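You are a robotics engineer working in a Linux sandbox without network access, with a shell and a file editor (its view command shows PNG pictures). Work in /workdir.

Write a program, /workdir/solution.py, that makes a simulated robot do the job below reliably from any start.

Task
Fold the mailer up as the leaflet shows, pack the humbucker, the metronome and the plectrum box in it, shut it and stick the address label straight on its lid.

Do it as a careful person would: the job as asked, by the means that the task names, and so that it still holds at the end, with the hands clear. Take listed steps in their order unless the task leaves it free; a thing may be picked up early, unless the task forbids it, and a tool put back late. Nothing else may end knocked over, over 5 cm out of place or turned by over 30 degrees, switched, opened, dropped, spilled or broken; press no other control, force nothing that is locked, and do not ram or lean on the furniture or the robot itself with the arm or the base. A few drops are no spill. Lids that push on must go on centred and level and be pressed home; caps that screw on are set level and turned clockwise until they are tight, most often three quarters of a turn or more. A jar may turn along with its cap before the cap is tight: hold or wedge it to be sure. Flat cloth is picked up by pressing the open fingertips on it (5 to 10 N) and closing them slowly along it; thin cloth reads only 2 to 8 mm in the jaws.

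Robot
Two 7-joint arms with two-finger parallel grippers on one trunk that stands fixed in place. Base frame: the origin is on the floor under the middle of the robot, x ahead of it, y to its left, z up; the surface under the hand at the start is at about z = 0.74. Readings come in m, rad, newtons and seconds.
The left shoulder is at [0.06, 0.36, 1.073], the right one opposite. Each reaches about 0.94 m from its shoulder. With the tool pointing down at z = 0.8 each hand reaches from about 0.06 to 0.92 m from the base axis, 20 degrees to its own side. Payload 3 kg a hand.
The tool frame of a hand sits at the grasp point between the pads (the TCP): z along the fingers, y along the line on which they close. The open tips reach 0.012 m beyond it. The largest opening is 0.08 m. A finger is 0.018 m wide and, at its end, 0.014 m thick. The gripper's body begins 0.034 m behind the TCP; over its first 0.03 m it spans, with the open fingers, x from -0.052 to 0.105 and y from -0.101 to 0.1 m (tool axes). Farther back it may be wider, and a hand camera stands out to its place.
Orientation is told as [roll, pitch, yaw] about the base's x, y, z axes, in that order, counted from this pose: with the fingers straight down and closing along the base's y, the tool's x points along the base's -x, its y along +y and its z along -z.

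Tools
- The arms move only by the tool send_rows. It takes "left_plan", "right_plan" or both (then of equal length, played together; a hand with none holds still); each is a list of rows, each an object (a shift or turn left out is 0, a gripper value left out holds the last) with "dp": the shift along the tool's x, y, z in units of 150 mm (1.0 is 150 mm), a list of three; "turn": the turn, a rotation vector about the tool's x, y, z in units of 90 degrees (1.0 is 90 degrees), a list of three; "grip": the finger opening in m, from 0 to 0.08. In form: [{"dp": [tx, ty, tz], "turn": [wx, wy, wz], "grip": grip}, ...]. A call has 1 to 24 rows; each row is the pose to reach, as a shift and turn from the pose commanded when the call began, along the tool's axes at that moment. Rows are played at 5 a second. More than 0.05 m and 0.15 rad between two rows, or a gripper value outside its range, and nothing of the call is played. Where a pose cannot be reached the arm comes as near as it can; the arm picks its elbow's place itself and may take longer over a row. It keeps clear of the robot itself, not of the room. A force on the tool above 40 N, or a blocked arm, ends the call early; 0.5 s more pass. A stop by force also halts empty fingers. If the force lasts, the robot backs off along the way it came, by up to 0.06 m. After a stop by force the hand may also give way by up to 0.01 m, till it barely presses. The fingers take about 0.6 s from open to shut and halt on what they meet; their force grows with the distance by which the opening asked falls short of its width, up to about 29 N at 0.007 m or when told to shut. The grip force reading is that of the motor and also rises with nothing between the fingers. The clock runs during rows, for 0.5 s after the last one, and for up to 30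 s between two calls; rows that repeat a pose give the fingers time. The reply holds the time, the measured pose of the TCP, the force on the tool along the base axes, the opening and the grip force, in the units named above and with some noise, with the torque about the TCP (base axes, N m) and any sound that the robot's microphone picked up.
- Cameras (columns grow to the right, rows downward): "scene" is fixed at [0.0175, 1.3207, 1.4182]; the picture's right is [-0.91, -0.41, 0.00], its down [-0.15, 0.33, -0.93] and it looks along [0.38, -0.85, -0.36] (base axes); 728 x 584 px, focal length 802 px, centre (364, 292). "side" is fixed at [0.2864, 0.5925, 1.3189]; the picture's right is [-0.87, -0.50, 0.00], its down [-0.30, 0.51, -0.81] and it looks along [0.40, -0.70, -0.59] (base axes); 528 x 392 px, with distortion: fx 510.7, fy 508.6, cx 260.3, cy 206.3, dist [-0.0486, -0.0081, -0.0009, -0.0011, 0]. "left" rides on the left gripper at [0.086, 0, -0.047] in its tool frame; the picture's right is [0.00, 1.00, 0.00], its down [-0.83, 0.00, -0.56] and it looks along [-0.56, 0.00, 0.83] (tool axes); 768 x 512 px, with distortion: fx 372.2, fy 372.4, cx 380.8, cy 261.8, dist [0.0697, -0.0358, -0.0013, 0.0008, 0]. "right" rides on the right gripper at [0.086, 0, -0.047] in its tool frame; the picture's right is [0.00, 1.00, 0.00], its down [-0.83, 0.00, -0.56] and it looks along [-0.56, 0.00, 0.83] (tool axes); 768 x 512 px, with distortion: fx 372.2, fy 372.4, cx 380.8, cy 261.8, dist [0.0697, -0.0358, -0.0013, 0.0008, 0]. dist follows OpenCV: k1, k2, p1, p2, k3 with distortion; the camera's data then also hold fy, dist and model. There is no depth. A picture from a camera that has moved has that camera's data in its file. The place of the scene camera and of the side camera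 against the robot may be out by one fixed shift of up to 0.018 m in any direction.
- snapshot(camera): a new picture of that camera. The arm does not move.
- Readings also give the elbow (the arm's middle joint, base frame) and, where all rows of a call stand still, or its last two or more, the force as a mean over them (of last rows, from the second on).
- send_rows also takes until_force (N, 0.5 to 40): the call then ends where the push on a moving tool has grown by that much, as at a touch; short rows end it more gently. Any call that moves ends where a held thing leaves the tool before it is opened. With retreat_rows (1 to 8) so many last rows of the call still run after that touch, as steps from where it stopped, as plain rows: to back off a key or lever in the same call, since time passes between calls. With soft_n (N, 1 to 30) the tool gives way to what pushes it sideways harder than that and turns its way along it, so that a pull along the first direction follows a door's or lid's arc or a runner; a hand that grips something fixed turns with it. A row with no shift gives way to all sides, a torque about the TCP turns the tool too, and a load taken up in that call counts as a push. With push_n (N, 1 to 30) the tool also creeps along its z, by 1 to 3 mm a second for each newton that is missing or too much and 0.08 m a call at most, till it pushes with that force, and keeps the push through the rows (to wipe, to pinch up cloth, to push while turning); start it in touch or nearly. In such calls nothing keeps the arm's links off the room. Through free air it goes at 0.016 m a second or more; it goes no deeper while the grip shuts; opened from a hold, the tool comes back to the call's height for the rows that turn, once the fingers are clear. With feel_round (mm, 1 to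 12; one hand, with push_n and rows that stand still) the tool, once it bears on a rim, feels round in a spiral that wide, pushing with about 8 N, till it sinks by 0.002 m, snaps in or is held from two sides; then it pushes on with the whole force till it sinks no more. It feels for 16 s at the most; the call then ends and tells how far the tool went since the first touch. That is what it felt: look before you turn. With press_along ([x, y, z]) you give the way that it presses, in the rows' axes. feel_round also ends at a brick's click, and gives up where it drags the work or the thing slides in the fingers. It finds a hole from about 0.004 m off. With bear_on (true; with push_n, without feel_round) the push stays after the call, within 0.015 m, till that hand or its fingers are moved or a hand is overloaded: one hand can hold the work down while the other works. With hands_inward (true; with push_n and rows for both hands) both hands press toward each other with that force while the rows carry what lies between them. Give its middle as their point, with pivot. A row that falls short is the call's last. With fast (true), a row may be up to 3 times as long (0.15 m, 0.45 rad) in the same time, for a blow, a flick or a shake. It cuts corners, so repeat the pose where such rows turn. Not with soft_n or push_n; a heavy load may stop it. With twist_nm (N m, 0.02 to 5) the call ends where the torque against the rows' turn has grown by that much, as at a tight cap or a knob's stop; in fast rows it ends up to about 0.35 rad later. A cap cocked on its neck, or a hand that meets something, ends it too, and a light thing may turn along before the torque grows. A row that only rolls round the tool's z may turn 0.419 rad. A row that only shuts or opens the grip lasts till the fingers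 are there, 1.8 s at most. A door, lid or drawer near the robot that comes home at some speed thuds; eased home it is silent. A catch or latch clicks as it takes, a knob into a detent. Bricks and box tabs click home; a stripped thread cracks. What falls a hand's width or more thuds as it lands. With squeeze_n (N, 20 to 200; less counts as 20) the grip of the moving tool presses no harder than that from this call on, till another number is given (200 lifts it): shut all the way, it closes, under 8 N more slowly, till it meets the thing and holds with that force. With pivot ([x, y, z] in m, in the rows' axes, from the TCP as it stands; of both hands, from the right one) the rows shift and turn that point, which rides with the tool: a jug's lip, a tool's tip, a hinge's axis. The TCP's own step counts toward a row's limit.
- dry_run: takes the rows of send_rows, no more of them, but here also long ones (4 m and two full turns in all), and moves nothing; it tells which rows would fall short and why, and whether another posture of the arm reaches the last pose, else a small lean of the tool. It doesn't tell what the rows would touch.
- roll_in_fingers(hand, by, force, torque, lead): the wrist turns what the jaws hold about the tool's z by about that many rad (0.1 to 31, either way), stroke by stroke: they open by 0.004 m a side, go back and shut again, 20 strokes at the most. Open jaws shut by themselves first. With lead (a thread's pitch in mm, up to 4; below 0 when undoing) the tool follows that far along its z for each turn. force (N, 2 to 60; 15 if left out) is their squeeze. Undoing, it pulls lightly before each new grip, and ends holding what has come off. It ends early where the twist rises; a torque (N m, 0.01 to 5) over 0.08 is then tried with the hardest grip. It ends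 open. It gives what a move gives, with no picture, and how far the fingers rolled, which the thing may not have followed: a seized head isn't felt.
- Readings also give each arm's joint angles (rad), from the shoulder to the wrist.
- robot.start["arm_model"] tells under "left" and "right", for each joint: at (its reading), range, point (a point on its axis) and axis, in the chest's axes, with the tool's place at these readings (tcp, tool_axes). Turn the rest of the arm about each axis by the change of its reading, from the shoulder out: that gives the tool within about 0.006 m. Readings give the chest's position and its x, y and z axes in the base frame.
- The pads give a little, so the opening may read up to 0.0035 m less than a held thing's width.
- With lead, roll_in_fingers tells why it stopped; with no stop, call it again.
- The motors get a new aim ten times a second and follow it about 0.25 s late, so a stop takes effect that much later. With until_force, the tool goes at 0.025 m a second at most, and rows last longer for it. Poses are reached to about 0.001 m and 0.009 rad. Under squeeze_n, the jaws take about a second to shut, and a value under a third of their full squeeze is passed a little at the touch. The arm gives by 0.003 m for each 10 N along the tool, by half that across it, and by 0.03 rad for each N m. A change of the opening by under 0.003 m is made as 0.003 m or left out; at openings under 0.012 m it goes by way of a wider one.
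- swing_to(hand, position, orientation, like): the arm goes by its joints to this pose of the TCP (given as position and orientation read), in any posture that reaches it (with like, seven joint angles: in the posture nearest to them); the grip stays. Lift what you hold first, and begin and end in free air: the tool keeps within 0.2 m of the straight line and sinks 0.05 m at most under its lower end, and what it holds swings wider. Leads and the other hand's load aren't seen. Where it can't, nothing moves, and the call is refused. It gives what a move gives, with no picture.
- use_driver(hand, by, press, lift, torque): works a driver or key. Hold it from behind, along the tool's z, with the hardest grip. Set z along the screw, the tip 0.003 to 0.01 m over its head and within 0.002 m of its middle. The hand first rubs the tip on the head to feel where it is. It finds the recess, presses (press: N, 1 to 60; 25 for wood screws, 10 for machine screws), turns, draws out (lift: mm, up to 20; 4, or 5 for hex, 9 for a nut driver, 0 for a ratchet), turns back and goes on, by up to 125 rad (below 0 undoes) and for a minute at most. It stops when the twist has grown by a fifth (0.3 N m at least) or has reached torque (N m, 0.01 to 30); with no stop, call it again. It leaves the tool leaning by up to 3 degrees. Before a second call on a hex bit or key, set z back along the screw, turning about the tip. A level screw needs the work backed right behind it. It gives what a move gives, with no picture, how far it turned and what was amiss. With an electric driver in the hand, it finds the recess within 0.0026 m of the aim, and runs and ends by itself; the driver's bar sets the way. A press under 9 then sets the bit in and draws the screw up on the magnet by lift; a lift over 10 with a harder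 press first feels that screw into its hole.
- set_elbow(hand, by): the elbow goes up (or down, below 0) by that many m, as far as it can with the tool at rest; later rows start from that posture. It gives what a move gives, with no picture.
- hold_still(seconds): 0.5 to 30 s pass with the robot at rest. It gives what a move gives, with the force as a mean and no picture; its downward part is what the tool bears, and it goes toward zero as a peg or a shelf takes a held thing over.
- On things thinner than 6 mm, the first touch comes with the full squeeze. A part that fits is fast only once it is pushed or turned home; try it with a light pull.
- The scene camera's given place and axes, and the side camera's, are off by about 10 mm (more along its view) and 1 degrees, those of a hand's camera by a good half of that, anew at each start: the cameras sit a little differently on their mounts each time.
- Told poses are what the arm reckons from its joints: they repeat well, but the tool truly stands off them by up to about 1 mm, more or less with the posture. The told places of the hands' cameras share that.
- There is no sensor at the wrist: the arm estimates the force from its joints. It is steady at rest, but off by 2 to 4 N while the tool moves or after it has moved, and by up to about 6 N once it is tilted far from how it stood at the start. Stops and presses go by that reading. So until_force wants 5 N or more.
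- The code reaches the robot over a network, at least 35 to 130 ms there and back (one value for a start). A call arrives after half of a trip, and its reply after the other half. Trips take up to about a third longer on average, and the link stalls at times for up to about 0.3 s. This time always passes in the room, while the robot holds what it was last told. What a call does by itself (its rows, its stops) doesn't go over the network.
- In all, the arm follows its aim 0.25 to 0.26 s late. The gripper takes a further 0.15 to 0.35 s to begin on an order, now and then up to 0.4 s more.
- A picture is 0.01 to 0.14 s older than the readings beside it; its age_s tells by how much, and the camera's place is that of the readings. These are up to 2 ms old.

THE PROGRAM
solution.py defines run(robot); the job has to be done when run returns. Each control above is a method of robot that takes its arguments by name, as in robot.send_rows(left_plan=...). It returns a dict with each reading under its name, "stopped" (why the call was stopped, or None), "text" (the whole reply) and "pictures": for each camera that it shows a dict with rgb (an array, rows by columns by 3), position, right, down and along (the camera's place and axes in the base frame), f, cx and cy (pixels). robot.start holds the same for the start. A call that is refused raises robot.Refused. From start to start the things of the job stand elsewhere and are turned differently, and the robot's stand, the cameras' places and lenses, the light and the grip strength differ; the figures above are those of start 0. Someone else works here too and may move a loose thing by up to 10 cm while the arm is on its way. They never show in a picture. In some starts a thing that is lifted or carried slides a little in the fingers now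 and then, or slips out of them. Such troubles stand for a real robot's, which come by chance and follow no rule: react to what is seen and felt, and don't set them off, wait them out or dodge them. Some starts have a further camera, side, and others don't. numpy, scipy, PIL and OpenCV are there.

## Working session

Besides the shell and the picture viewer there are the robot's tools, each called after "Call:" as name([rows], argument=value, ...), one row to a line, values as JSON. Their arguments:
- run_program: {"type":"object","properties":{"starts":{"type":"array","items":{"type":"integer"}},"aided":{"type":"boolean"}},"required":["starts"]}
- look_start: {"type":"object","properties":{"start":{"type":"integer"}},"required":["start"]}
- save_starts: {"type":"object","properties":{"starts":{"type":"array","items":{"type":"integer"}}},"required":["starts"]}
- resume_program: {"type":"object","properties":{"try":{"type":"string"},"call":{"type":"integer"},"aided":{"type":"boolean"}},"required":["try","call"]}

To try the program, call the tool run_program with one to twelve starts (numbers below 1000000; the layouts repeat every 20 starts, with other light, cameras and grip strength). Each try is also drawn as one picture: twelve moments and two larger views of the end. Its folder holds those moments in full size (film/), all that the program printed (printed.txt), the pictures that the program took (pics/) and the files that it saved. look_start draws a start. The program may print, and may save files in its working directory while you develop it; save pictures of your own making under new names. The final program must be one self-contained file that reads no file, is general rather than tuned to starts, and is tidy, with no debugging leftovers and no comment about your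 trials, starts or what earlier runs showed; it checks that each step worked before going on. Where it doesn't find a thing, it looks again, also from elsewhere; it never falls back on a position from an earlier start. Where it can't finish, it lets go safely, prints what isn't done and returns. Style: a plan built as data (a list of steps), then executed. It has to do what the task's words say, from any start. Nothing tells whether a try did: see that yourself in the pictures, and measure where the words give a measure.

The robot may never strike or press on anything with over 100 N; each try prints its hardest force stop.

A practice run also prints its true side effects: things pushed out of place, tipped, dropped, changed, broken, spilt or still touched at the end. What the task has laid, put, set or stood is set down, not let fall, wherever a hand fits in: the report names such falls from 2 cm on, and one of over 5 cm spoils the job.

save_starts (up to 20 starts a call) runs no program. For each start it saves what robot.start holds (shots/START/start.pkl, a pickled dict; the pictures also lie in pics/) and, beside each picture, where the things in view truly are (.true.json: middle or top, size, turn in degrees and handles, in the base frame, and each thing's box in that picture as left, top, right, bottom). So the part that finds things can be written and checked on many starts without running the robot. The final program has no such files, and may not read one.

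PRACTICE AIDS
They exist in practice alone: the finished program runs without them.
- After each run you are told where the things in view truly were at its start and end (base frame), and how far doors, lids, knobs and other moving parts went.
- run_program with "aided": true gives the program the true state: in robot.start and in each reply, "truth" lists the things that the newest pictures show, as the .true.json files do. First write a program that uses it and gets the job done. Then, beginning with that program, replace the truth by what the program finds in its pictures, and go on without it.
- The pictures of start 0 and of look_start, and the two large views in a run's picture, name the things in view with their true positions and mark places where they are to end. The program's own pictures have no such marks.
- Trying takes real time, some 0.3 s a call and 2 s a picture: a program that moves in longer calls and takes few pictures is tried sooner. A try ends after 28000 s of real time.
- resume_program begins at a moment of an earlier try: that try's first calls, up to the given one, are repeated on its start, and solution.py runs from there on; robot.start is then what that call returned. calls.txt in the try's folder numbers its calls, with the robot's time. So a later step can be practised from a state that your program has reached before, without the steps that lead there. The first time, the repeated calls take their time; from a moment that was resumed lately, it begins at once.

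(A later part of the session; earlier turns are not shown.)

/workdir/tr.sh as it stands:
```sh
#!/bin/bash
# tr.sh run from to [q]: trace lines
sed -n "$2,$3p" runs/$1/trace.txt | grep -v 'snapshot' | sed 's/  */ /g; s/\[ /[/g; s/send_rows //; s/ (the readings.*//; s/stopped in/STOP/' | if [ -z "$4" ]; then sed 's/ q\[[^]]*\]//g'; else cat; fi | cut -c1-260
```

```bash
cd /workdir; ./tr.sh 091_start224 400 560 | cut -c1-220
```

```text
401 pack/travel t=694.8 L p[482. 290.2 952. ] F[3.1 0.1 -2.9] w79.9 R p[510.8 -141.3 982.7] F[0. -0.7 0.3] w80.1 
402 swing_to pack/fetch/carry/pick/sight/views_from/travel/swing t=697.0 L p[710.2 229.7 922.1] F[2. -1.4 -0.9] w79.9 R p[510.8 -141.1 982.8] F[-0.5 -0.4 1.1] w80.1 
403 hold_still pack/fetch/carry/pick/sight/views_from/travel/swing/wait t=698.1 L p[710.1 229.8 922. ] F[1.1 -1.3 -0.1] w79.9 R p[510.7 -141. 982.7] F[-0.4 -0.4 1.1] w80.1 
404 pack/fetch/carry/pick/sight/views_from/travel/swing t=698.8 L p[710.6 228.7 922.1] F[1.8 -0.9 -0.8] w79.9 R p[510.8 -141.1 982.7] F[-0.3 -0.5 1.1] w80.1 
405 hold_still pack/fetch/carry/pick/sight/views_from/wait t=700.0 L p[710.5 228.8 922.2] F[1.7 -0.8 -0.8] w79.9 R p[510.7 -141.1 982.8] F[-0.4 -0.4 1.3] w80.1 
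407 pack/fetch/carry/pick t=701.6 L p[703.7 219.1 787.7] F[1.1 -2.1 -2.8] w79.9 R p[510.8 -141.2 982.7] F[0.4 -0.4 -0.1] w80.1 
408 pack/fetch/carry/pick t=704.4 L p[704.2 219. 757.4] F[0.2 -1.6 -1.4] w79.9 R p[510.8 -141.1 982.8] F[0.2 -0.3 0.4] w80.1 
409 pack/fetch/carry/pick/grip t=706.0 L p[704.2 219. 757.2] F[0.1 -1.4 -1.5] w0.0 R p[510.7 -141.1 982.8] F[0. -0.1 0.4] w80.1 
410 pack/fetch/carry/pick/grip t=707.4 L p[704.2 219. 757.2] F[0.1 -1.5 -1.6] w78.1 R p[510.7 -141.1 982.8] F[-0.1 -0.4 0.3] w80.1 
411 pack/fetch/carry/pick/rise t=708.8 L p[704.7 219.7 922.3] F[0.2 0.2 -2.9] w78.1 R p[511. -141. 982.6] F[0.2 1.1 -0.1] w80.1 
412 pack/fetch/carry/pick/sight/views_from/travel t=709.6 L p[709.3 227.6 922. ] F[1.9 -1.5 -1.7] w78.1 R p[510.7 -141.2 982.8] F[-0.2 1.1 0.7] w80.1 
413 hold_still pack/fetch/carry/pick/sight/views_from/wait t=710.7 L p[709.3 227.6 922.1] F[1.6 -1.6 -2.4] w78.1 R p[510.8 -141.1 982.7] F[0. 1.3 0.6] w80.1 
415 swing_to pack/fetch/carry/pick/sight/views_from/travel/swing t=715.8 L p[672.4 184.5 922.2] F[1.3 -0.9 -2.9] w78.1 R p[510.7 -141.1 982.8] F[-0.8 0.9 0.5] w80.1 
416 hold_still pack/fetch/carry/pick/sight/views_from/travel/swing/wait t=716.9 L p[672.4 184.6 922.2] F[1.4 -0.8 -2.8] w78.1 R p[510.7 -141.1 982.8] F[-0.7 1.1 0.8] w80.1 
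417 pack/fetch/carry/pick/sight/views_from/travel/swing t=717.7 L p[672.4 184.6 922.2] F[1.1 -0.7 -3. ] w78.1 R p[510.7 -141.1 982.8] F[-0.6 1. 0.6] w80.1 
418 hold_still pack/fetch/carry/pick/sight/views_from/wait t=718.7 L p[672.4 184.6 922.2] F[1.2 -0.6 -2.9] w78.1 R p[510.7 -141.1 982.8] F[-0.7 0.9 0.7] w80.1 
420 swing_to pack/fetch/carry/pick/draw_clear/travel/swing t=721.8 L p[673.2 185.2 922.1] F[-0.4 -1.3 -1.3] w78.1 R p[510.7 -141. 982.8] F[-0.7 0.5 0.6] w80.1 
421 hold_still pack/fetch/carry/pick/draw_clear/travel/swing/wait t=722.9 L p[673.2 185.4 922.1] F[-0.3 -1.3 -1.4] w78.1 R p[510.7 -141. 982.8] F[-0.7 0.5 0.5] w80.1 
422 pack/fetch/carry/pick/draw_clear/travel/swing t=724.2 L p[673.2 185.4 922.2] F[-0.4 -1.4 -1.7] w60.3 R p[510.7 -141.1 982.8] F[-0.8 0.4 0.4] w80.1 
423 pack/fetch/carry/pick/draw_clear t=725.3 L p[674. 186.5 788.4] F[1.2 -2.1 -2.3] w60.3 R p[510.5 -141. 982.9] F[-1.3 0. 0.5] w80.1 
424 pack/fetch/carry/pick/draw_clear t=727.7 L p[675.3 185.5 764.9] F[0.8 -0.7 -0.6] w60.3 R p[510.6 -141.1 982.9] F[-0.6 0.2 0. ] w80.1 
425 pack/fetch/carry/pick/draw_clear/grip t=729.4 L p[675.2 185.1 764.7] F[0.3 -0.3 -1. ] w38.9 R p[510.6 -141.1 982.8] F[-0.6 0.3 0. ] w80.1 
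426 pack/fetch/carry/pick/draw_clear t=731.2 L p[705. 195.4 764.9] F[0.7 -1.2 -2.2] w38.9 R p[510.6 -141.2 982.9] F[-0.5 -0.2 0.3] w80.1 
427 pack/fetch/carry/pick/draw_clear/grip t=732.2 L p[704.8 195.4 764.8] F[-0.2 0. -2.7] w53.0 R p[510.6 -141.2 982.8] F[-0.7 -0.2 0.4] w80.1 
428 pack/fetch/carry/pick/rise t=733.6 L p[703.6 196.2 922.1] F[0.2 0.8 -1.5] w53.0 R p[511. -141. 982.7] F[-0.6 -0.3 0.3] w80.1 
429 swing_to pack/fetch/carry/pick/sight/views_from/travel/swing t=736.5 L p[703.2 195.1 922.3] F[1.1 -0.1 -2.8] w53.0 R p[510.7 -141.1 982.8] F[-0.2 -1. 0.9] w80.1 
430 hold_still pack/fetch/carry/pick/sight/views_from/travel/swing/wait t=737.5 L p[703.2 195.2 922.3] F[1.1 0.2 -2.9] w53.0 R p[510.7 -141.1 982.8] F[-0.5 -1.3 1. ] w80.1 
431 pack/fetch/carry/pick/sight/views_from/travel/swing t=738.8 L p[703.7 195.3 922. ] F[1.3 0.1 -1.2] w80.1 R p[510.7 -141.1 982.8] F[-0.3 -1. 0.9] w80.1 
432 hold_still pack/fetch/carry/pick/sight/views_from/wait t=739.9 L p[703.7 195.3 922. ] F[1.4 0.2 -1.1] w80.1 R p[510.7 -141.1 982.8] F[-0.3 -1.1 0.9] w80.1 
434 pack/fetch/carry/pick t=741.6 L p[709. 204.8 787.7] F[1.5 -0.8 -1.7] w80.1 R p[510.8 -141.1 982.7] F[-1.6 -0.8 0.3] w80.1 
435 pack/fetch/carry/pick t=744.4 L p[708.7 204.6 757.2] F[1.6 -1.4 -2.1] w80.1 R p[510.7 -141.1 982.8] F[-1.6 -1. 0.4] w80.1 
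436 pack/fetch/carry/pick/grip t=746.1 L p[708.8 204.6 757.1] F[1.5 -1.4 -2.1] w63.6 R p[510.7 -141.1 982.8] F[-1.4 -1. 0.3] w80.1 
437 pack/fetch/carry t=747.2 L p[708.4 205.1 787.3] F[0.8 -0.5 -3.6] w63.6 R p[510.9 -141.1 982.7] F[-1.4 -0.7 0.2] w80.1 
438 pack/fetch/carry t=750.8 L p[573.8 284.8 788.5] F[3. -1.6 -1.5] w63.6 R p[510.7 -140.9 982.8] F[0.4 0.2 2. ] w80.1 
439 pack/fetch/carry t=753.9 L p[483.2 275.6 787.5] F[1.4 -1. -1.5] w63.6 R p[510.7 -141. 982.8] F[-0.2 0.1 1.8] w80.1 
441 pack/put_down t=757.5 L p[483.6 275.5 757. ] F[1.5 -0.4 0.6] w63.6 R p[510.7 -141.1 982.8] F[0.3 -0.2 1. ] w80.1 
442 pack/put_down/grip t=758.7 L p[483.5 275.7 756.1] F[1.6 -0.1 -3. ] w78.5 R p[510.7 -141.1 982.8] F[0.3 -0.2 0.9] w80.1 
443 pack/put_down/rise t=760.1 L p[482.9 275.2 922.1] F[0.8 -2.4 -1.5] w78.5 R p[511. -141.3 982.7] F[-0.8 0.3 0.8] w80.1 
444 back_off t=760.9 L p[482.9 275.6 924.9] F[1.4 0. -2.6] w78.5 R p[511. -141.2 982.6] F[-0.9 0.8 1.4] w80.1 
445 back_off t=762.6 L p[482.9 276.1 999.7] F[1.2 -0.3 -1.9] w78.5 R p[510.9 -140.9 982.7] F[-1.2 0. 1.4] w80.1 
446 back_off t=763.4 L p[483. 275.8 999.6] F[1.1 -0.5 -2. ] w78.5 R p[510.6 -140.8 985.5] F[-1. -1.6 1.1] w80.1 
447 back_off t=765.2 L p[483. 275.8 999.6] F[1.3 -0.6 -1.9] w78.5 R p[510.4 -140.8 1052.9] F[-0.1 -0.5 0.1] w80.1 
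448 swing_to back_off/swing t=767.3 L p[480.1 239.9 1042.2] F[-0.2 -1.7 -3.4] w78.5 R p[510.4 -140.8 1052.7] F[0.6 0.2 -0.6] w80.1 
449 hold_still back_off/swing/wait t=768.4 L p[480. 239.8 1042.3] F[-0.1 -1.6 -3.6] w78.5 R p[510.4 -140.8 1052.8] F[0.5 0.2 -0.6] w80.1 
450 back_off/swing t=769.1 L p[479.7 240. 1042.1] F[0.6 0.1 -2. ] w78.5 R p[510.4 -140.8 1052.8] F[0.6 0.3 -0.5] w80.1 
451 swing_to back_off/swing t=771.8 L p[479.7 240.1 1042.1] F[0.6 -1. -2.8] w78.5 R p[479.6 -239.6 1041.7] F[-0.2 0.3 0.9] w80.1 
452 hold_still back_off/swing/wait t=772.9 L p[479.7 240.1 1042. ] F[0.5 -1.1 -3. ] w78.5 R p[479.7 -239.4 1041.6] F[0.2 0.3 1. ] w80.1 
453 back_off/swing t=773.6 L p[479.7 240.1 1042.1] F[0.6 -1.1 -2.8] w78.5 R p[480. -240.8 1042.8] F[0.5 -0.1 -0.5] w80.1 
454 swing_to back_off/swing t=774.5 L p[480. 240.1 1042.1] F[1.2 -1.6 -2.3] w78.5 R p[480.1 -240.8 1042.7] F[0.6 -0.2 -0.5] w80.1 
455 hold_still back_off/swing/wait t=775.5 L p[479.8 240.3 1042.2] F[-0.5 -2.2 -2.8] w78.5 R p[480.1 -240.8 1042.7] F[0.7 -0.1 -0.5] w80.1 
456 back_off/swing t=776.3 L p[480.2 239.4 1042.2] F[0.3 -2.3 -2.9] w78.5 R p[480. -240.8 1042.7] F[0.8 0. -0.6] w80.1 
457 swing_to look/views_from/travel/swing t=779.3 L p[522.6 257.3 982.4] F[2.1 -1.1 0.3] w78.5 R p[479.9 -240.7 1042.8] F[-0.7 0.3 0.8] w80.1 
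458 hold_still look/views_from/travel/swing/wait t=780.4 L p[522.6 257.3 982.4] F[2.3 -1.1 0.3] w78.5 R p[480.1 -240.8 1042.7] F[-0.5 0.2 0.8] w80.1 
459 look/views_from/travel/swing t=781.3 L p[522.9 256.9 982.1] F[1.7 -0.1 -1.3] w78.5 R p[479.9 -240.7 1042.8] F[-0.7 0.4 0.7] w80.1 
460 swing_to look/views_from/travel/swing t=784.0 L p[523.2 256.9 981.8] F[1.2 -1.2 -2.6] w78.5 R p[522.4 -142.9 981.8] F[-0.6 0.8 -0.6] w80.1 
461 hold_still look/views_from/travel/swing/wait t=785.1 L p[523.1 256.8 981.7] F[1.3 -1.2 -2.6] w78.5 R p[522.5 -143.1 982. ] F[-0.7 0.6 -0.7] w80.1 
462 look/views_from/travel/swing t=785.9 L p[523.1 256.8 981.7] F[1.4 -1.1 -2.6] w78.5 R p[523.5 -142.6 982.1] F[-1.1 -0.8 0.5] w80.1 
463 hold_still look/views_from/wait t=786.9 L p[523.1 256.8 981.8] F[1.3 -1.3 -2.6] w78.5 R p[523.5 -142.7 982.1] F[-1.2 -0.9 0.6] w80.1 
466 swing_to is_packed/views_from/travel/swing t=790.8 L p[477.8 56.4 932.3] F[2.1 1.1 0. ] w78.5 R p[523.5 -142.7 982.1] F[-0.8 -1.7 -0.2] w80.1 
467 hold_still is_packed/views_from/travel/swing/wait t=791.8 L p[477.7 56.4 932.4] F[2.1 1.3 0.1] w78.5 R p[523.5 -142.7 982.1] F[-0.8 -1.8 -0.1] w80.1 
468 is_packed/views_from/travel/swing t=792.6 L p[477.7 56.4 932.4] F[2.1 1.2 0. ] w78.5 R p[523.5 -142.7 982.1] F[-0.7 -1.6 -0.1] w80.1 
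469 hold_still is_packed/views_from/wait t=793.7 L p[477.7 56.4 932.4] F[2.3 1.4 0.2] w78.5 R p[523.5 -142.7 982.1] F[-1.1 -1.8 0. ] w80.1 
471 pack/travel t=795.8 L p[429. 283.8 951.2] F[2. -0.4 -1. ] w78.5 R p[523.4 -143.1 982.2] F[0.8 -1.3 1.1] w80.1 
472 pack/fetch/carry/pick/sight/views_from/travel t=796.8 L p[492.8 274.3 921.8] F[0.4 -0.6 -0.3] w78.5 R p[523.2 -142.8 982.4] F[-1.8 -1.2 0.1] w80.1 
473 hold_still pack/fetch/carry/pick/sight/views_from/wait t=797.9 L p[492.4 274.1 921.6] F[0.9 1.1 -1.4] w78.5 R p[523.2 -142.8 982. ] F[-2.2 -0.3 0.2] w80.1 
475 pack/fetch/carry/pick t=799.5 L p[484.3 274.6 787.6] F[0. -1.2 -0.3] w78.5 R p[522.8 -142.6 982.4] F[-0.7 -0.3 1.2] w80.1 
476 pack/fetch/carry/pick t=802.3 L p[484.8 274.1 756.6] F[1.4 -0.8 -1.7] w78.5 R p[522.9 -142.4 982.1] F[-1.4 -0.6 -0.3] w80.1 
477 pack/fetch/carry/pick/grip t=804.0 L p[484.8 274.1 756.7] F[1.6 -0.7 -1.6] w63.6 R p[522.9 -142.4 982.1] F[-1.5 -0.5 -0.5] w80.1 
478 pack/fetch/carry t=805.0 L p[485. 274.7 787.3] F[1.1 -1.7 -2.8] w63.6 R p[523.1 -142.4 982. ] F[-1.1 -0.5 -0.3] w80.1 
479 pack/fetch/carry t=806.8 L p[431.7 268.6 787.3] F[1. -2.4 -1.5] w63.6 R p[523. -142.4 982. ] F[-1.3 -0.6 0.4] w80.1 
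481 pack t=809.9 L p[512.6 30.1 823.8] F[1.3 -0.2 -2.9] w63.6 R p[523.1 -142.8 982.2] F[-0.2 -0.7 0.5] w80.1 
482 pack t=811.5 L p[513.3 30.2 810.9] F[1.1 0. -1.1] w63.6 R p[522.9 -142.9 982.3] F[-0.8 -0.6 0.6] w80.1 STOP row 5 (left hand): the force on the tool changed by as much as was asked; the commanded pose now lies on the
483 pack t=815.1 L p[431.4 269.6 788.7] F[0.9 -1.5 -1.6] w63.6 R p[522.6 -143.1 982.5] F[-1.2 0.4 1. ] w80.1 
484 pack/put_down t=817.9 L p[431.6 268.9 757.1] F[1.2 -1. -2.6] w63.6 R p[522.9 -143. 982.4] F[-0.2 0.2 1.1] w80.1 
485 pack/put_down/grip t=819.0 L p[431.6 268.8 757.1] F[1.5 -1.1 -2.1] w78.5 R p[522.8 -143. 982.4] F[-0.1 0.1 0.9] w80.1 
486 pack/put_down/rise t=820.5 L p[430.7 269.1 922.2] F[1.5 -0.1 -2.7] w78.5 R p[523.2 -143.2 982.1] F[0.2 0. 0.7] w80.1 
487 back_off t=821.2 L p[431. 269. 925.4] F[0. 1.2 -2.4] w78.5 R p[522.9 -142.8 982.2] F[-0.2 0.3 0.9] w80.1 
488 back_off t=823.0 L p[430.9 268.7 1000.3] F[-0.1 -1.8 -1.3] w78.5 R p[522.9 -142.5 982.1] F[0.1 -0.1 0.7] w80.1 
489 back_off t=823.8 L p[430.8 268.6 999.9] F[0.1 -1.7 -1.4] w78.5 R p[522.9 -142.6 984.7] F[-0.7 -0.5 0.8] w80.1 
490 back_off t=825.6 L p[430.9 268.7 999.9] F[0.3 -1. -2.8] w78.5 R p[523.2 -142.8 1051.9] F[-0.7 -0.3 0.9] w80.1 
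491 swing_to back_off/swing t=827.4 L p[479.9 239.6 1042.5] F[0.1 -1.1 -1.8] w78.5 R p[523.2 -143. 1051.8] F[-1.3 0.7 0.4] w80.1 
492 hold_still back_off/swing/wait t=828.4 L p[479.7 239.9 1042.5] F[-0.1 -0.9 -1.6] w78.5 R p[523.2 -142.9 1051.9] F[-1.2 0.8 0.2] w80.1 
493 back_off/swing t=829.2 L p[479.7 239.8 1041.6] F[-0.3 -0.6 -2. ] w78.5 R p[523.2 -142.8 1051.9] F[-1.2 0.8 0.2] w80.1 
494 swing_to back_off/swing t=831.9 L p[479.7 239.7 1041.7] F[-0.4 -1.7 -2.1] w78.5 R p[479.9 -240.3 1042.3] F[0.4 -0.6 0.5] w80.1 
495 hold_still back_off/swing/wait t=833.0 L p[479.8 239.8 1041.7] F[-0.3 -1.9 -2.2] w78.5 R p[479.8 -239.6 1041.9] F[0.1 -0.2 0.9] w80.1 
496 back_off/swing t=833.8 L p[479.7 239.8 1041.6] F[-0.2 -1.5 -2.1] w78.5 R p[480.2 -240.8 1042. ] F[0.8 -0.8 0.6] w80.1 
497 swing_to back_off/swing t=834.6 L p[479.8 239.8 1041.7] F[-0.4 -1.4 -2.1] w78.5 R p[480.2 -240.7 1041.9] F[0.7 -0.9 0.6] w80.1 
498 hold_still back_off/swing/wait t=835.7 L p[479.7 239.8 1041.7] F[-0.4 -1.4 -2. ] w78.5 R p[480.2 -240.7 1041.9] F[0.7 -1. 0.5] w80.1 
499 back_off/swing t=836.5 L p[480. 239.6 1042.7] F[0.7 -1.4 -3.4] w78.5 R p[480.2 -240.7 1041.9] F[0.8 -1. 0.5] w80.1 
500 swing_to look/views_from/travel/swing t=839.4 L p[522.9 258.5 981.5] F[1.3 -1.1 -2.4] w78.5 R p[480.2 -240.8 1041.9] F[-0.1 0.2 0.7] w80.1 
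501 hold_still look/views_from/travel/swing/wait t=840.5 L p[523.1 258.6 981.7] F[1.9 -0.7 -1.3] w78.5 R p[480.2 -240.8 1041.9] F[-0.3 0.1 0.7] w80.1 
502 look/views_from/travel/swing t=841.3 L p[523.3 258.6 983.2] F[1. -1.2 -2.1] w78.5 R p[480.2 -240.7 1041.9] F[-0.3 0. 0.7] w80.1 
503 swing_to look/views_from/travel/swing t=844.0 L p[523.2 258.7 983. ] F[0.1 -1.1 -1.9] w78.5 R p[522.9 -141.4 982.2] F[-1. -0.9 0.6] w80.1 
504 hold_still look/views_from/travel/swing/wait t=845.1 L p[523.3 258.7 983. ] F[0.3 -1. -2.1] w78.5 R p[523. -141.4 982.1] F[-1.2 -0.9 0. ] w80.1 
505 look/views_from/travel/swing t=845.9 L p[523.2 258.7 983.1] F[0.6 -1.1 -2.1] w78.5 R p[522.7 -141.3 982.1] F[-0.6 -0.5 -0.5] w80.1 
506 hold_still look/views_from/wait t=847.0 L p[523.3 258.7 983. ] F[0.5 -1.2 -2.3] w78.5 R p[522.8 -141.4 982.1] F[-0.4 -0.5 -0.5] w80.1 
509 swing_to is_packed/views_from/travel/swing t=851.7 L p[499.5 41.5 932.1] F[1.9 -0.1 -2.6] w78.5 R p[522.8 -141.4 982.1] F[0.3 0.3 0.5] w80.1 
510 hold_still is_packed/views_from/travel/swing/wait t=852.8 L p[499.6 41.7 932.3] F[1.8 0. -2.4] w78.5 R p[522.8 -141.4 982.1] F[0.5 0.4 0.5] w80.1 
511 is_packed/views_from/travel/swing t=853.6 L p[499.7 41.1 931.9] F[0.6 -0.7 -1.6] w78.5 R p[522.9 -141.4 982.1] F[0.4 0.3 0.5] w80.1 
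512 hold_still is_packed/views_from/wait t=854.7 L p[499.8 41.1 932.1] F[0.3 -0.7 -1.6] w78.5 R p[522.8 -141.4 982.1] F[0.3 0.1 0.4] w80.1 
514 swing_to pack/keep_in_place/take_front_wall/swing t=858.6 L p[438.1 130.3 927.5] F[-0.6 -2. -0.2] w78.5 R p[522.7 -141.4 982.1] F[0.1 -0.4 0.6] w80.1 
515 hold_still pack/keep_in_place/take_front_wall/swing/wait t=859.7 L p[438.2 130.2 927.5] F[-0.4 -1.9 -0.5] w78.5 R p[522.8 -141.4 982.1] F[0.3 -0.5 0.4] w80.1 
516 pack/keep_in_place/take_front_wall/swing t=861.0 L p[438. 130.1 926.4] F[-0.5 -1.7 0.2] w46.4 R p[522.8 -141.4 982.1] F[0.1 -0.5 0.2] w80.1 
517 pack/keep_in_place/take_front_wall t=863.5 L p[477.5 105.1 783.2] F[0.3 -3.1 0.1] w20.5 R p[522.8 -141.4 982.1] F[-0.6 0.6 1.9] w80.1 
518 pack/keep_in_place/take_front_wall/pinch/grip t=864.6 L p[477.5 105.2 783.2] F[0.5 -3.1 -0.1] w0.0 R p[522.8 -141.4 982.1] F[-0.6 0.5 1.9] w80.1 
519 back_off t=865.9 L p[477.6 105.4 786.7] F[1. -1. -1.1] w45.1 R p[522.8 -141.4 982.1] F[-0.6 0.6 2. ] w80.1 
520 back_off t=869.7 L p[471.3 127.7 1000.3] F[-0.9 -1.2 -1.3] w45.1 R p[522.9 -141.4 982.1] F[-0.2 0.1 1.6] w80.1 
521 back_off t=870.5 L p[471.3 127.6 1000. ] F[-0.8 -1.3 -1.1] w45.1 R p[522.7 -141.2 984.4] F[-0.6 0.1 0.5] w80.1 
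522 back_off t=872.3 L p[471.3 127.6 1000. ] F[-0.7 -1.2 -1.3] w45.1 R p[522.5 -140.8 1052.2] F[1.2 0. 0.6] w80.1 
523 swing_to back_off/swing t=875.1 L p[479.8 239.7 1041.6] F[0.9 -0.4 -1.2] w45.1 R p[522.5 -140.7 1052.1] F[0.6 -0.1 0.5] w80.1 
524 hold_still back_off/swing/wait t=876.2 L p[479.6 239.7 1041.7] F[1. -0.7 -1. ] w45.1 R p[522.5 -140.7 1052.1] F[0.5 -0.3 0.6] w80.1 
525 back_off/swing t=877.5 L p[480.1 240.1 1042.7] F[0.2 -0.4 -3.2] w80.1 R p[522.4 -140.7 1052.1] F[0.8 -0.3 0.6] w80.1 
526 swing_to back_off/swing t=880.2 L p[480.2 240. 1042.7] F[-0.1 0.1 -1.4] w80.1 R p[479.9 -239.9 1041.4] F[0.5 -0.5 1.1] w80.1 
527 hold_still back_off/swing/wait t=881.2 L p[480.2 240. 1042.7] F[-0.2 -0.1 -1.5] w80.1 R p[480. -239.8 1041.3] F[0.5 -0.3 1.1] w80.1 
528 back_off/swing t=882.0 L p[480.2 240.1 1042.7] F[-0.1 0.1 -1.3] w80.1 R p[480.2 -239.9 1042.5] F[-0.2 0.1 1.4] w80.1 
529 swing_to back_off/swing t=882.9 L p[480.2 240.1 1042.7] F[-0.1 -0.1 -1.3] w80.1 R p[480.2 -239.9 1042.5] F[-0.5 0.1 1.3] w80.1 
530 hold_still back_off/swing/wait t=883.9 L p[480.2 240.1 1042.7] F[-0.2 0. -1.5] w80.1 R p[480.2 -239.9 1042.5] F[-0.4 0.3 1.4] w80.1 
531 back_off/swing t=884.7 L p[479.9 240.1 1041.3] F[2.5 -1.3 -0.3] w80.1 R p[480.1 -239.9 1042.5] F[-0.5 0. 1.4] w80.1 
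532 swing_to look/views_from/travel/swing t=887.7 L p[543.7 252.3 982.2] F[1.2 -0.6 -2. ] w80.1 R p[480.3 -239.9 1042.4] F[0.4 0.4 0.5] w80.1 
533 hold_still look/views_from/travel/swing/wait t=888.8 L p[543.5 252.3 982.2] F[1. -0.5 -1.9] w80.1 R p[480.2 -239.9 1042.5] F[0.3 0.4 0.9] w80.1 
534 look/views_from/travel/swing t=889.6 L p[543.5 252.2 982.1] F[0.5 -1.6 -1.8] w80.1 R p[480.2 -239.9 1042.5] F[0.3 0. 1. ] w80.1 
535 swing_to look/views_from/travel/swing t=892.3 L p[543.5 252.3 982.2] F[1.8 0.3 -3.4] w80.1 R p[544.2 -148.1 981.5] F[-0.9 -0.5 -0.7] w80.1 
536 hold_still look/views_from/travel/swing/wait t=893.4 L p[543.5 252.3 982.3] F[1.9 0.5 -3.4] w80.1 R p[544.2 -148.2 981.8] F[-0.7 -0.3 -0.6] w80.1 
537 look/views_from/travel/swing t=894.2 L p[543.5 252.2 982.3] F[1.9 0.4 -3.3] w80.1 R p[542.6 -147.6 982.2] F[-0.8 -0.7 0.2] w80.1 
538 hold_still look/views_from/wait t=895.3 L p[543.5 252.2 982.3] F[1.8 0.3 -3.3] w80.1 R p[542.7 -147.6 982.1] F[-0.9 -0.7 0.2] w80.1 
541 swing_to is_packed/views_from/travel/swing t=899.1 L p[528.1 46.9 932.3] F[1. -1.1 -2.4] w80.1 R p[542.7 -147.7 982.1] F[-0.2 -0.9 0.7] w80.1 
542 hold_still is_packed/views_from/travel/swing/wait t=900.2 L p[528.2 47.2 932.4] F[1.1 -1.1 -2.5] w80.1 R p[542.7 -147.7 982.1] F[-0.3 -0.8 0.9] w80.1 
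543 is_packed/views_from/travel/swing t=901.0 L p[528.3 47.6 931.8] F[-0.4 -0.7 -0.6] w80.1 R p[542.6 -147.6 982.2] F[0.4 -0.9 0.9] w80.1 
544 hold_still is_packed/views_from/wait t=902.0 L p[528.2 47.4 931.8] F[-0.2 -0.1 -0.8] w80.1 R p[542.7 -147.6 982.1] F[0.4 -0.7 0.6] w80.1 
546 back_off t=902.9 L p[528.2 47.4 935. ] F[2.1 -1.3 -1.9] w80.1 R p[542.8 -147.7 982.1] F[0.5 -0.9 0.6] w80.1 
547 back_off t=904.7 L p[528.1 48. 1002. ] F[2.9 -0.6 -3.4] w80.1 R p[542.7 -147.6 982.1] F[0.6 -0.9 0.6] w80.1 
548 back_off t=905.5 L p[528.1 47.9 1001.8] F[2.9 -0.5 -3.7] w80.1 R p[542.6 -147.7 984.9] F[-0.4 0.5 -0.8] w80.1 
549 back_off t=907.3 L p[528. 47.8 1001.8] F[2.9 -0.5 -3.6] w80.1 R p[542.2 -148. 1052.4] F[-0.1 -0.4 0.4] w80.1 
550 swing_to back_off/swing t=908.9 L p[479.8 239.6 1042.6] F[0.7 -2.1 -0.7] w80.1 R p[542.2 -147.5 1052.2] F[-0.5 0.2 -0.1] w80.1 
551 hold_still back_off/swing/wait t=910.0 L p[479.6 239.8 1042.7] F[1.3 -2.3 -0.8] w80.1 R p[542.2 -147.9 1052.3] F[-0.2 0.1 -0.2] w80.1 
552 back_off/swing t=910.8 L p[480.6 240.3 1041.8] F[0.5 -1.4 -1.1] w80.1 R p[542.3 -147.9 1052.2] F[-0.4 0.3 -0.3] w80.1 
553 swing_to back_off/swing t=913.5 L p[480.5 240.2 1041.8] F[1.8 0.6 -3.1] w80.1 R p[479.6 -239.6 1041.7] F[-0.8 0.3 -0.5] w80.1 
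554 hold_still back_off/swing/wait t=914.7 L p[480.5 240.2 1041.8] F[1.6 0.6 -3. ] w80.1 R p[479.6 -239.6 1041.8] F[-0.2 0.1 -0.2] w80.1 
555 back_off/swing t=915.5 L p[480.4 240.2 1041.9] F[1.1 1.2 -2.9] w80.1 R p[480. -240.5 1041.7] F[-0.6 0.1 0.1] w80.1 
556 swing_to back_off/swing t=916.3 L p[479.4 240.1 1042.7] F[-0.8 -0.6 -3.3] w80.1 R p[480.1 -240.6 1041.7] F[-0.7 0.5 -0.3] w80.1 
557 hold_still back_off/swing/wait t=917.3 L p[479.4 240.2 1042.6] F[-0.7 -0.7 -3.3] w80.1 R p[480.1 -240.6 1041.7] F[-0.6 0.4 -0.4] w80.1 
558 back_off/swing t=918.3 L p[480.9 239.9 1041.8] F[2. -0.2 -1.6] w80.1 R p[480.2 -240.6 1041.7] F[-0.3 0.7 -0.3] w80.1 
```

View /workdir/runs/091_start224/film.png

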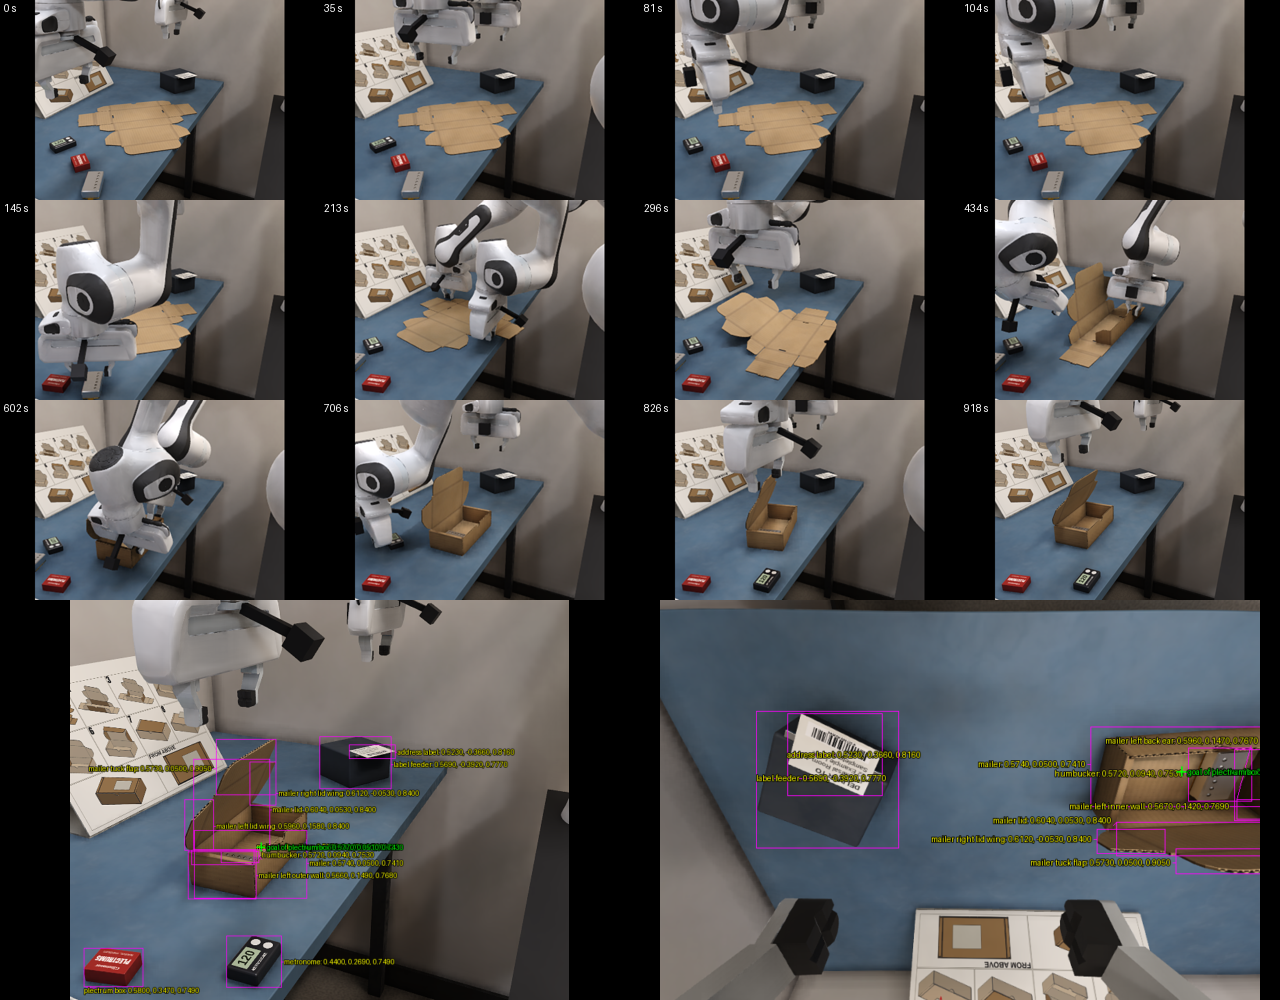

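```bash
cd /workdir; cat src/b_arms.py; cat src/j_plan.py; python dev/mont.py /tmp/m.png 3 0.6 runs/091_start224/pics/{454_left,463_left,468_left,482_left,490_right,516_right}.png
```

```text
# ---------------------------------------------------------------- arms

# Arm postures: joint angles of an arm that points straight ahead with its hand unturned.
POSTURES = {
    "upright": (0.3, 0.4, -0.3, 2.3, 0.0, 0.8, 0.0),
    "lean back": (-0.6, 0.4, 0.6, 2.6, -1.9, 0.55, 1.9),
    "lean in": (0.0, 0.4, 0.0, 2.5, -1.6, 0.6, 1.6),
    "lean out": (0.9, 0.5, -0.7, 2.4, 1.7, 0.4, -1.7),
}
SHOULDER = vec(60, -360, 1073)


def split(R, hand):
    """An orientation as a lean vector and a heading within the wrist's range, in rad."""
    up = -R[:, 2]
    axis = vec(-up[1], up[0], 0)
    size = np.linalg.norm(axis)
    lean = axis * math.atan2(size, up[2]) / max(size, 1e-9)
    level = cv2.Rodrigues(-lean)[0] @ R @ DOWN
    side = 1 if hand == "right" else -1
    heading = (side * math.atan2(level[1, 0], level[0, 0]) + 2.2) % (2 * math.pi) - 2.2
    return np.append(lean, side * heading)


def join(parts):
    return cv2.Rodrigues(parts[:3])[0] @ spin(math.degrees(parts[3])) @ DOWN


def skeleton(model, angles):
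    """The tool's pose and the places of the joints, in the chest's frame (m), at these joint angles."""
    R, shift, joints = np.eye(3), np.zeros(3), []
    for at, point, axis, angle in zip(model["at"], model["point"], model["axis"], angles):
        joints.append(R @ point + shift)
        Q = turn(R @ axis, math.degrees(angle - at))
        R, shift = Q @ R, Q @ (shift - joints[-1]) + joints[-1]
    return Pose(R @ model["tcp"] + shift, R @ np.transpose(model["tool_axes"])), np.array(joints)


class Arms:
    """Moves the hands through poses given in the base frame."""

    def __init__(self, robot):
        self.robot, self.reading, self.clicked = robot, robot.start, False
        self.aim = {hand: self.pose(hand) for hand in HANDS}

    def call(self, control, **arguments):
        try:
            reply = getattr(self.robot, control)(**arguments)
        except self.robot.Refused as refusal:
            raise Trouble(f"{control} was refused: {refusal}") from None
        if "left_position" in reply:
            self.reading = reply
        self.clicked |= "click" in reply["text"]
        return reply

    def pose(self, hand):
        R = Rotation.from_euler("xyz", self.reading[hand + "_orientation"]).as_matrix()
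        return Pose(vec(*self.reading[hand + "_position"]) * 1000, R @ DOWN)

    def force(self, hand):
        return vec(*self.reading[hand + "_ft_force"])

    def opening(self, hand):
        return self.reading[hand + "_gripper_width"] * 1000

    def sync(self, *hands):
        self.aim.update({hand: self.pose(hand) for hand in hands})

    def wait(self, seconds):
        self.call("hold_still", seconds=seconds)

    def rows(self, paths, step):
        """Cut the paths into rows of equal number that the arms can play."""
        rows = {hand: [] for hand in paths}
        last = {hand: self.aim[hand] for hand in paths}
        for i in range(max(map(len, paths.values()))):
            goal = {hand: path[min(i, len(path) - 1)] for hand, path in paths.items()}
            start = {hand: split(last[hand].R, hand) for hand in paths}
            change = {hand: split(goal[hand].R, hand) - start[hand] for hand in paths}
            count = math.ceil(max(
                max(np.linalg.norm(goal[hand].p - last[hand].p) / step,
                    np.linalg.norm(change[hand]) / 0.12,
                    np.linalg.norm(rotvec(last[hand].R.T @ goal[hand].R)) / 0.12)
                for hand in paths) - 1e-6)
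            for t in np.linspace(0, 1, max(count, 1) + 1)[1:]:
                for hand in paths:
                    p = last[hand].p + (goal[hand].p - last[hand].p) * t
                    rows[hand].append(Pose(p, join(start[hand] + change[hand] * t), goal[hand].grip))
            last = goal
        return rows

    def plan(self, hand, poses):
        p, R, _ = self.aim[hand]
        plan = []
        for pose in poses:
            row = {"dp": (R.T @ (pose.p - p) / 150).tolist(),
                   "turn": (rotvec(R.T @ pose.R) / (math.pi / 2)).tolist()}
            if pose.grip is not None:
                row["grip"] = float(np.clip(pose.grip, 0, 80)) / 1000
            plan.append(row)
        return plan

    def both(self, paths, step=30, **options):
        """Play a path for each hand named. Tells whether a touch that was asked for ended it."""
        rows = self.rows(paths, step)
        while any(rows.values()):
            plans = {hand + "_plan": self.plan(hand, poses[:24]) for hand, poses in rows.items()}
            reply = self.call("send_rows", **plans, **options)
            stopped = reply["stopped"] or ""
            if "left the tool" in stopped:
                done = int(re.search(r"row (\d+)", reply["text"]).group(1)) - 1
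                count = len(next(iter(rows.values())))
                rows = {hand: rows.get(hand, [self.aim[hand]] * count)[done:] for hand in HANDS}
                self.sync(*HANDS)
                rows = self.rows(rows, step)
                continue
            for hand, poses in rows.items():
                self.aim[hand] = poses[:24][-1]._replace(grip=None)
                del poses[:24]
            if stopped or "out of reach" in reply["text"]:
                self.sync(*paths)
                if "as much as was asked" in stopped:
                    return True
                raise Trouble(stopped or "a pose is out of reach")
        return False

    def go(self, hand, *poses, **options):
        return self.both({hand: poses}, **options)

    def grip(self, hand, opening):
        self.go(hand, self.aim[hand]._replace(grip=opening))

    def pinch(self, hand, card):
        self.grip(hand, 0)
        if not 1.2 < self.opening(hand) < 5:
            raise Trouble(card + " is not in the fingers")

    def joints_for(self, hand, pose, posture):
        """Joint angles like the posture's that reach the pose, off their limits and with the elbow kept in."""
        model, side = self.robot.start["arm_model"][hand], 1 if hand == "right" else -1
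        low, high = np.transpose(model["range"])
        azimuth = math.radians(bearing(pose.p[:2] * (1, side) - SHOULDER[:2]))
        like = POSTURES[posture] + vec(azimuth, 0, 0, 0, 0, 0, azimuth - side * split(pose.R, hand)[3])

        def misfit(angles):
            tool, joints = skeleton(model, angles)
            return np.hstack([300 * (tool.p - (pose.p - (0, 0, SHOULDER[2])) / 1000), 100 * rotvec(tool.R @ pose.R.T),
                              2 * np.maximum(0.35 - np.minimum(angles - low, high - angles), 0),
                              30 * np.maximum(-0.39 - side * joints[2:4, 1], 0), 0.3 * (angles - like)])

        return least_squares(misfit, np.clip(like, low + 0.1, high - 0.1), bounds=(low, high), max_nfev=40).x

    def swing(self, hand, pose, posture="upright"):
        """Go to a pose in free air by the joints, to end in the posture named."""
        like = self.joints_for(hand, pose, posture)
        other = HANDS[hand == "left"]
        for _ in range(3):
            stopped = self.call("swing_to", hand=hand, position=(pose.p / 1000).tolist(), like=like.tolist(),
                                orientation=Rotation.from_matrix(pose.R @ DOWN).as_euler("xyz").tolist())["stopped"]
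            if not stopped:
                break
            aim = self.aim[other]
            self.sync(*HANDS)
            if "left the tool" not in stopped:
                raise Trouble(stopped)
            self.go(other, aim)
        self.wait(0.5)
        self.sync(hand)
        self.go(hand, pose)

    def travel(self, hand, pose):
        """Go to a pose high over the bench. Rows let the elbow wander, so wide turns are swung."""
        if np.linalg.norm(rotvec(self.aim[hand].R.T @ pose.R)) < 0.5:
            self.go(hand, pose, step=45)
            off = self.reading[hand + "_joint angles"] - self.joints_for(hand, pose, "upright")
            if self.reading[hand + "_elbow"][1] > -0.4 and np.abs(off).max() < 0.8:
                return
        self.swing(hand, pose)


# ---------------------------------------------------------------- the plan

# What the step is for, how it is done, the creases that it changes, and how to tell that it worked.
Step = namedtuple("Step", "aim action arguments creases done")


def stands(crease, angle):
    return lambda job: job.angles.get(crease, 0) >= angle


def packing(name):
    return Step("pack the " + name, pack, (name,), ["lid"], partial(is_packed, name=name))


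PLAN = [
    Step("find the things", survey, (), None, lambda job: bool(job.sites)),
    Step("make room", make_room, (), None, room_is_made),
    Step("lay out the blank", lay_out_blank, (), None, blank_is_laid_out),
    Step("raise the back wall", raise_back_wall, (), ["back wall"], stands("back wall", 22)),
    Step("fold the front wall", fold_front_wall, (), ["floor", "front wall"], stands("front wall", 68)),
    Step("fold the back wall", fold_back_wall, (), ["back wall"], stands("back wall", 70)),
    Step("bring the mailer within reach", push_away, (), None, within_reach),
    Step("fold and lock the left end", fold_end, (-1,), side_wall("left"), partial(is_locked, hand="left")),
    Step("fold and lock the right end", fold_end, (1,), side_wall("right"), partial(is_locked, hand="right")),
    packing("humbucker"),
    packing("metronome"),
    Step("push the metronome to the back", push_back, ("metronome",), ["lid"], lambda job: job.pushed_back),
    packing("plectrum box"),
    Step("fold the lid's left wing", fold_wing, (-1,), ["lid", "left lid wing"], stands("left lid wing", 70)),
    Step("fold the lid's right wing", fold_wing, (1,), ["lid", "right lid wing"], stands("right lid wing", 70)),
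    Step("crease the tuck flap", crease_tuck_flap, (), ["lid", "tuck flap"], stands("tuck flap", 16)),
    Step("fold the tuck flap", fold_tuck_flap, (), ["lid", "tuck flap"], stands("tuck flap", 38)),
    Step("shut the lid", shut_lid, (), ["lid", "tuck flap"], stands("lid", 84)),
    Step("lay the label on the lid", stick_label, (), [], lambda job: find_label_on_lid(job) is not None),
    Step("press the label on straight", press_label, (), None, lambda job: job.labelled),
]


def guarded(job, aim, action, *arguments):
    """What the action gives. When it runs into trouble, the hands let go and back off."""
    try:
        return action(job, *arguments)
    except Trouble as trouble:
        print(f"Trouble while trying to {aim}: {trouble}")
        job.back_off()
        return None


def check(job, step):
    if step.creases is not None:
        job.look(*step.creases)
    return bool(step.done(job))


def carry_out(job, step):
    """Try a step up to three times, for as long as its outcome can be seen. Tells whether it worked."""
    for _ in range(3):
        guarded(job, step.aim, step.action, *step.arguments)
        for _ in range(2):
            done = guarded(job, "see the outcome", check, step)
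            if done is not None:
                break
        if done is not False:
            return bool(done)
    return False


def run(robot):
    job, steps = Job(robot), list(PLAN)
    while steps and carry_out(job, steps[0]):
        del steps[0]
    if steps:
        job.back_off()
        print("Not done: " + ", ".join(step.aim for step in steps))
    else:
        print("The mailer is packed, shut and labelled.")
```

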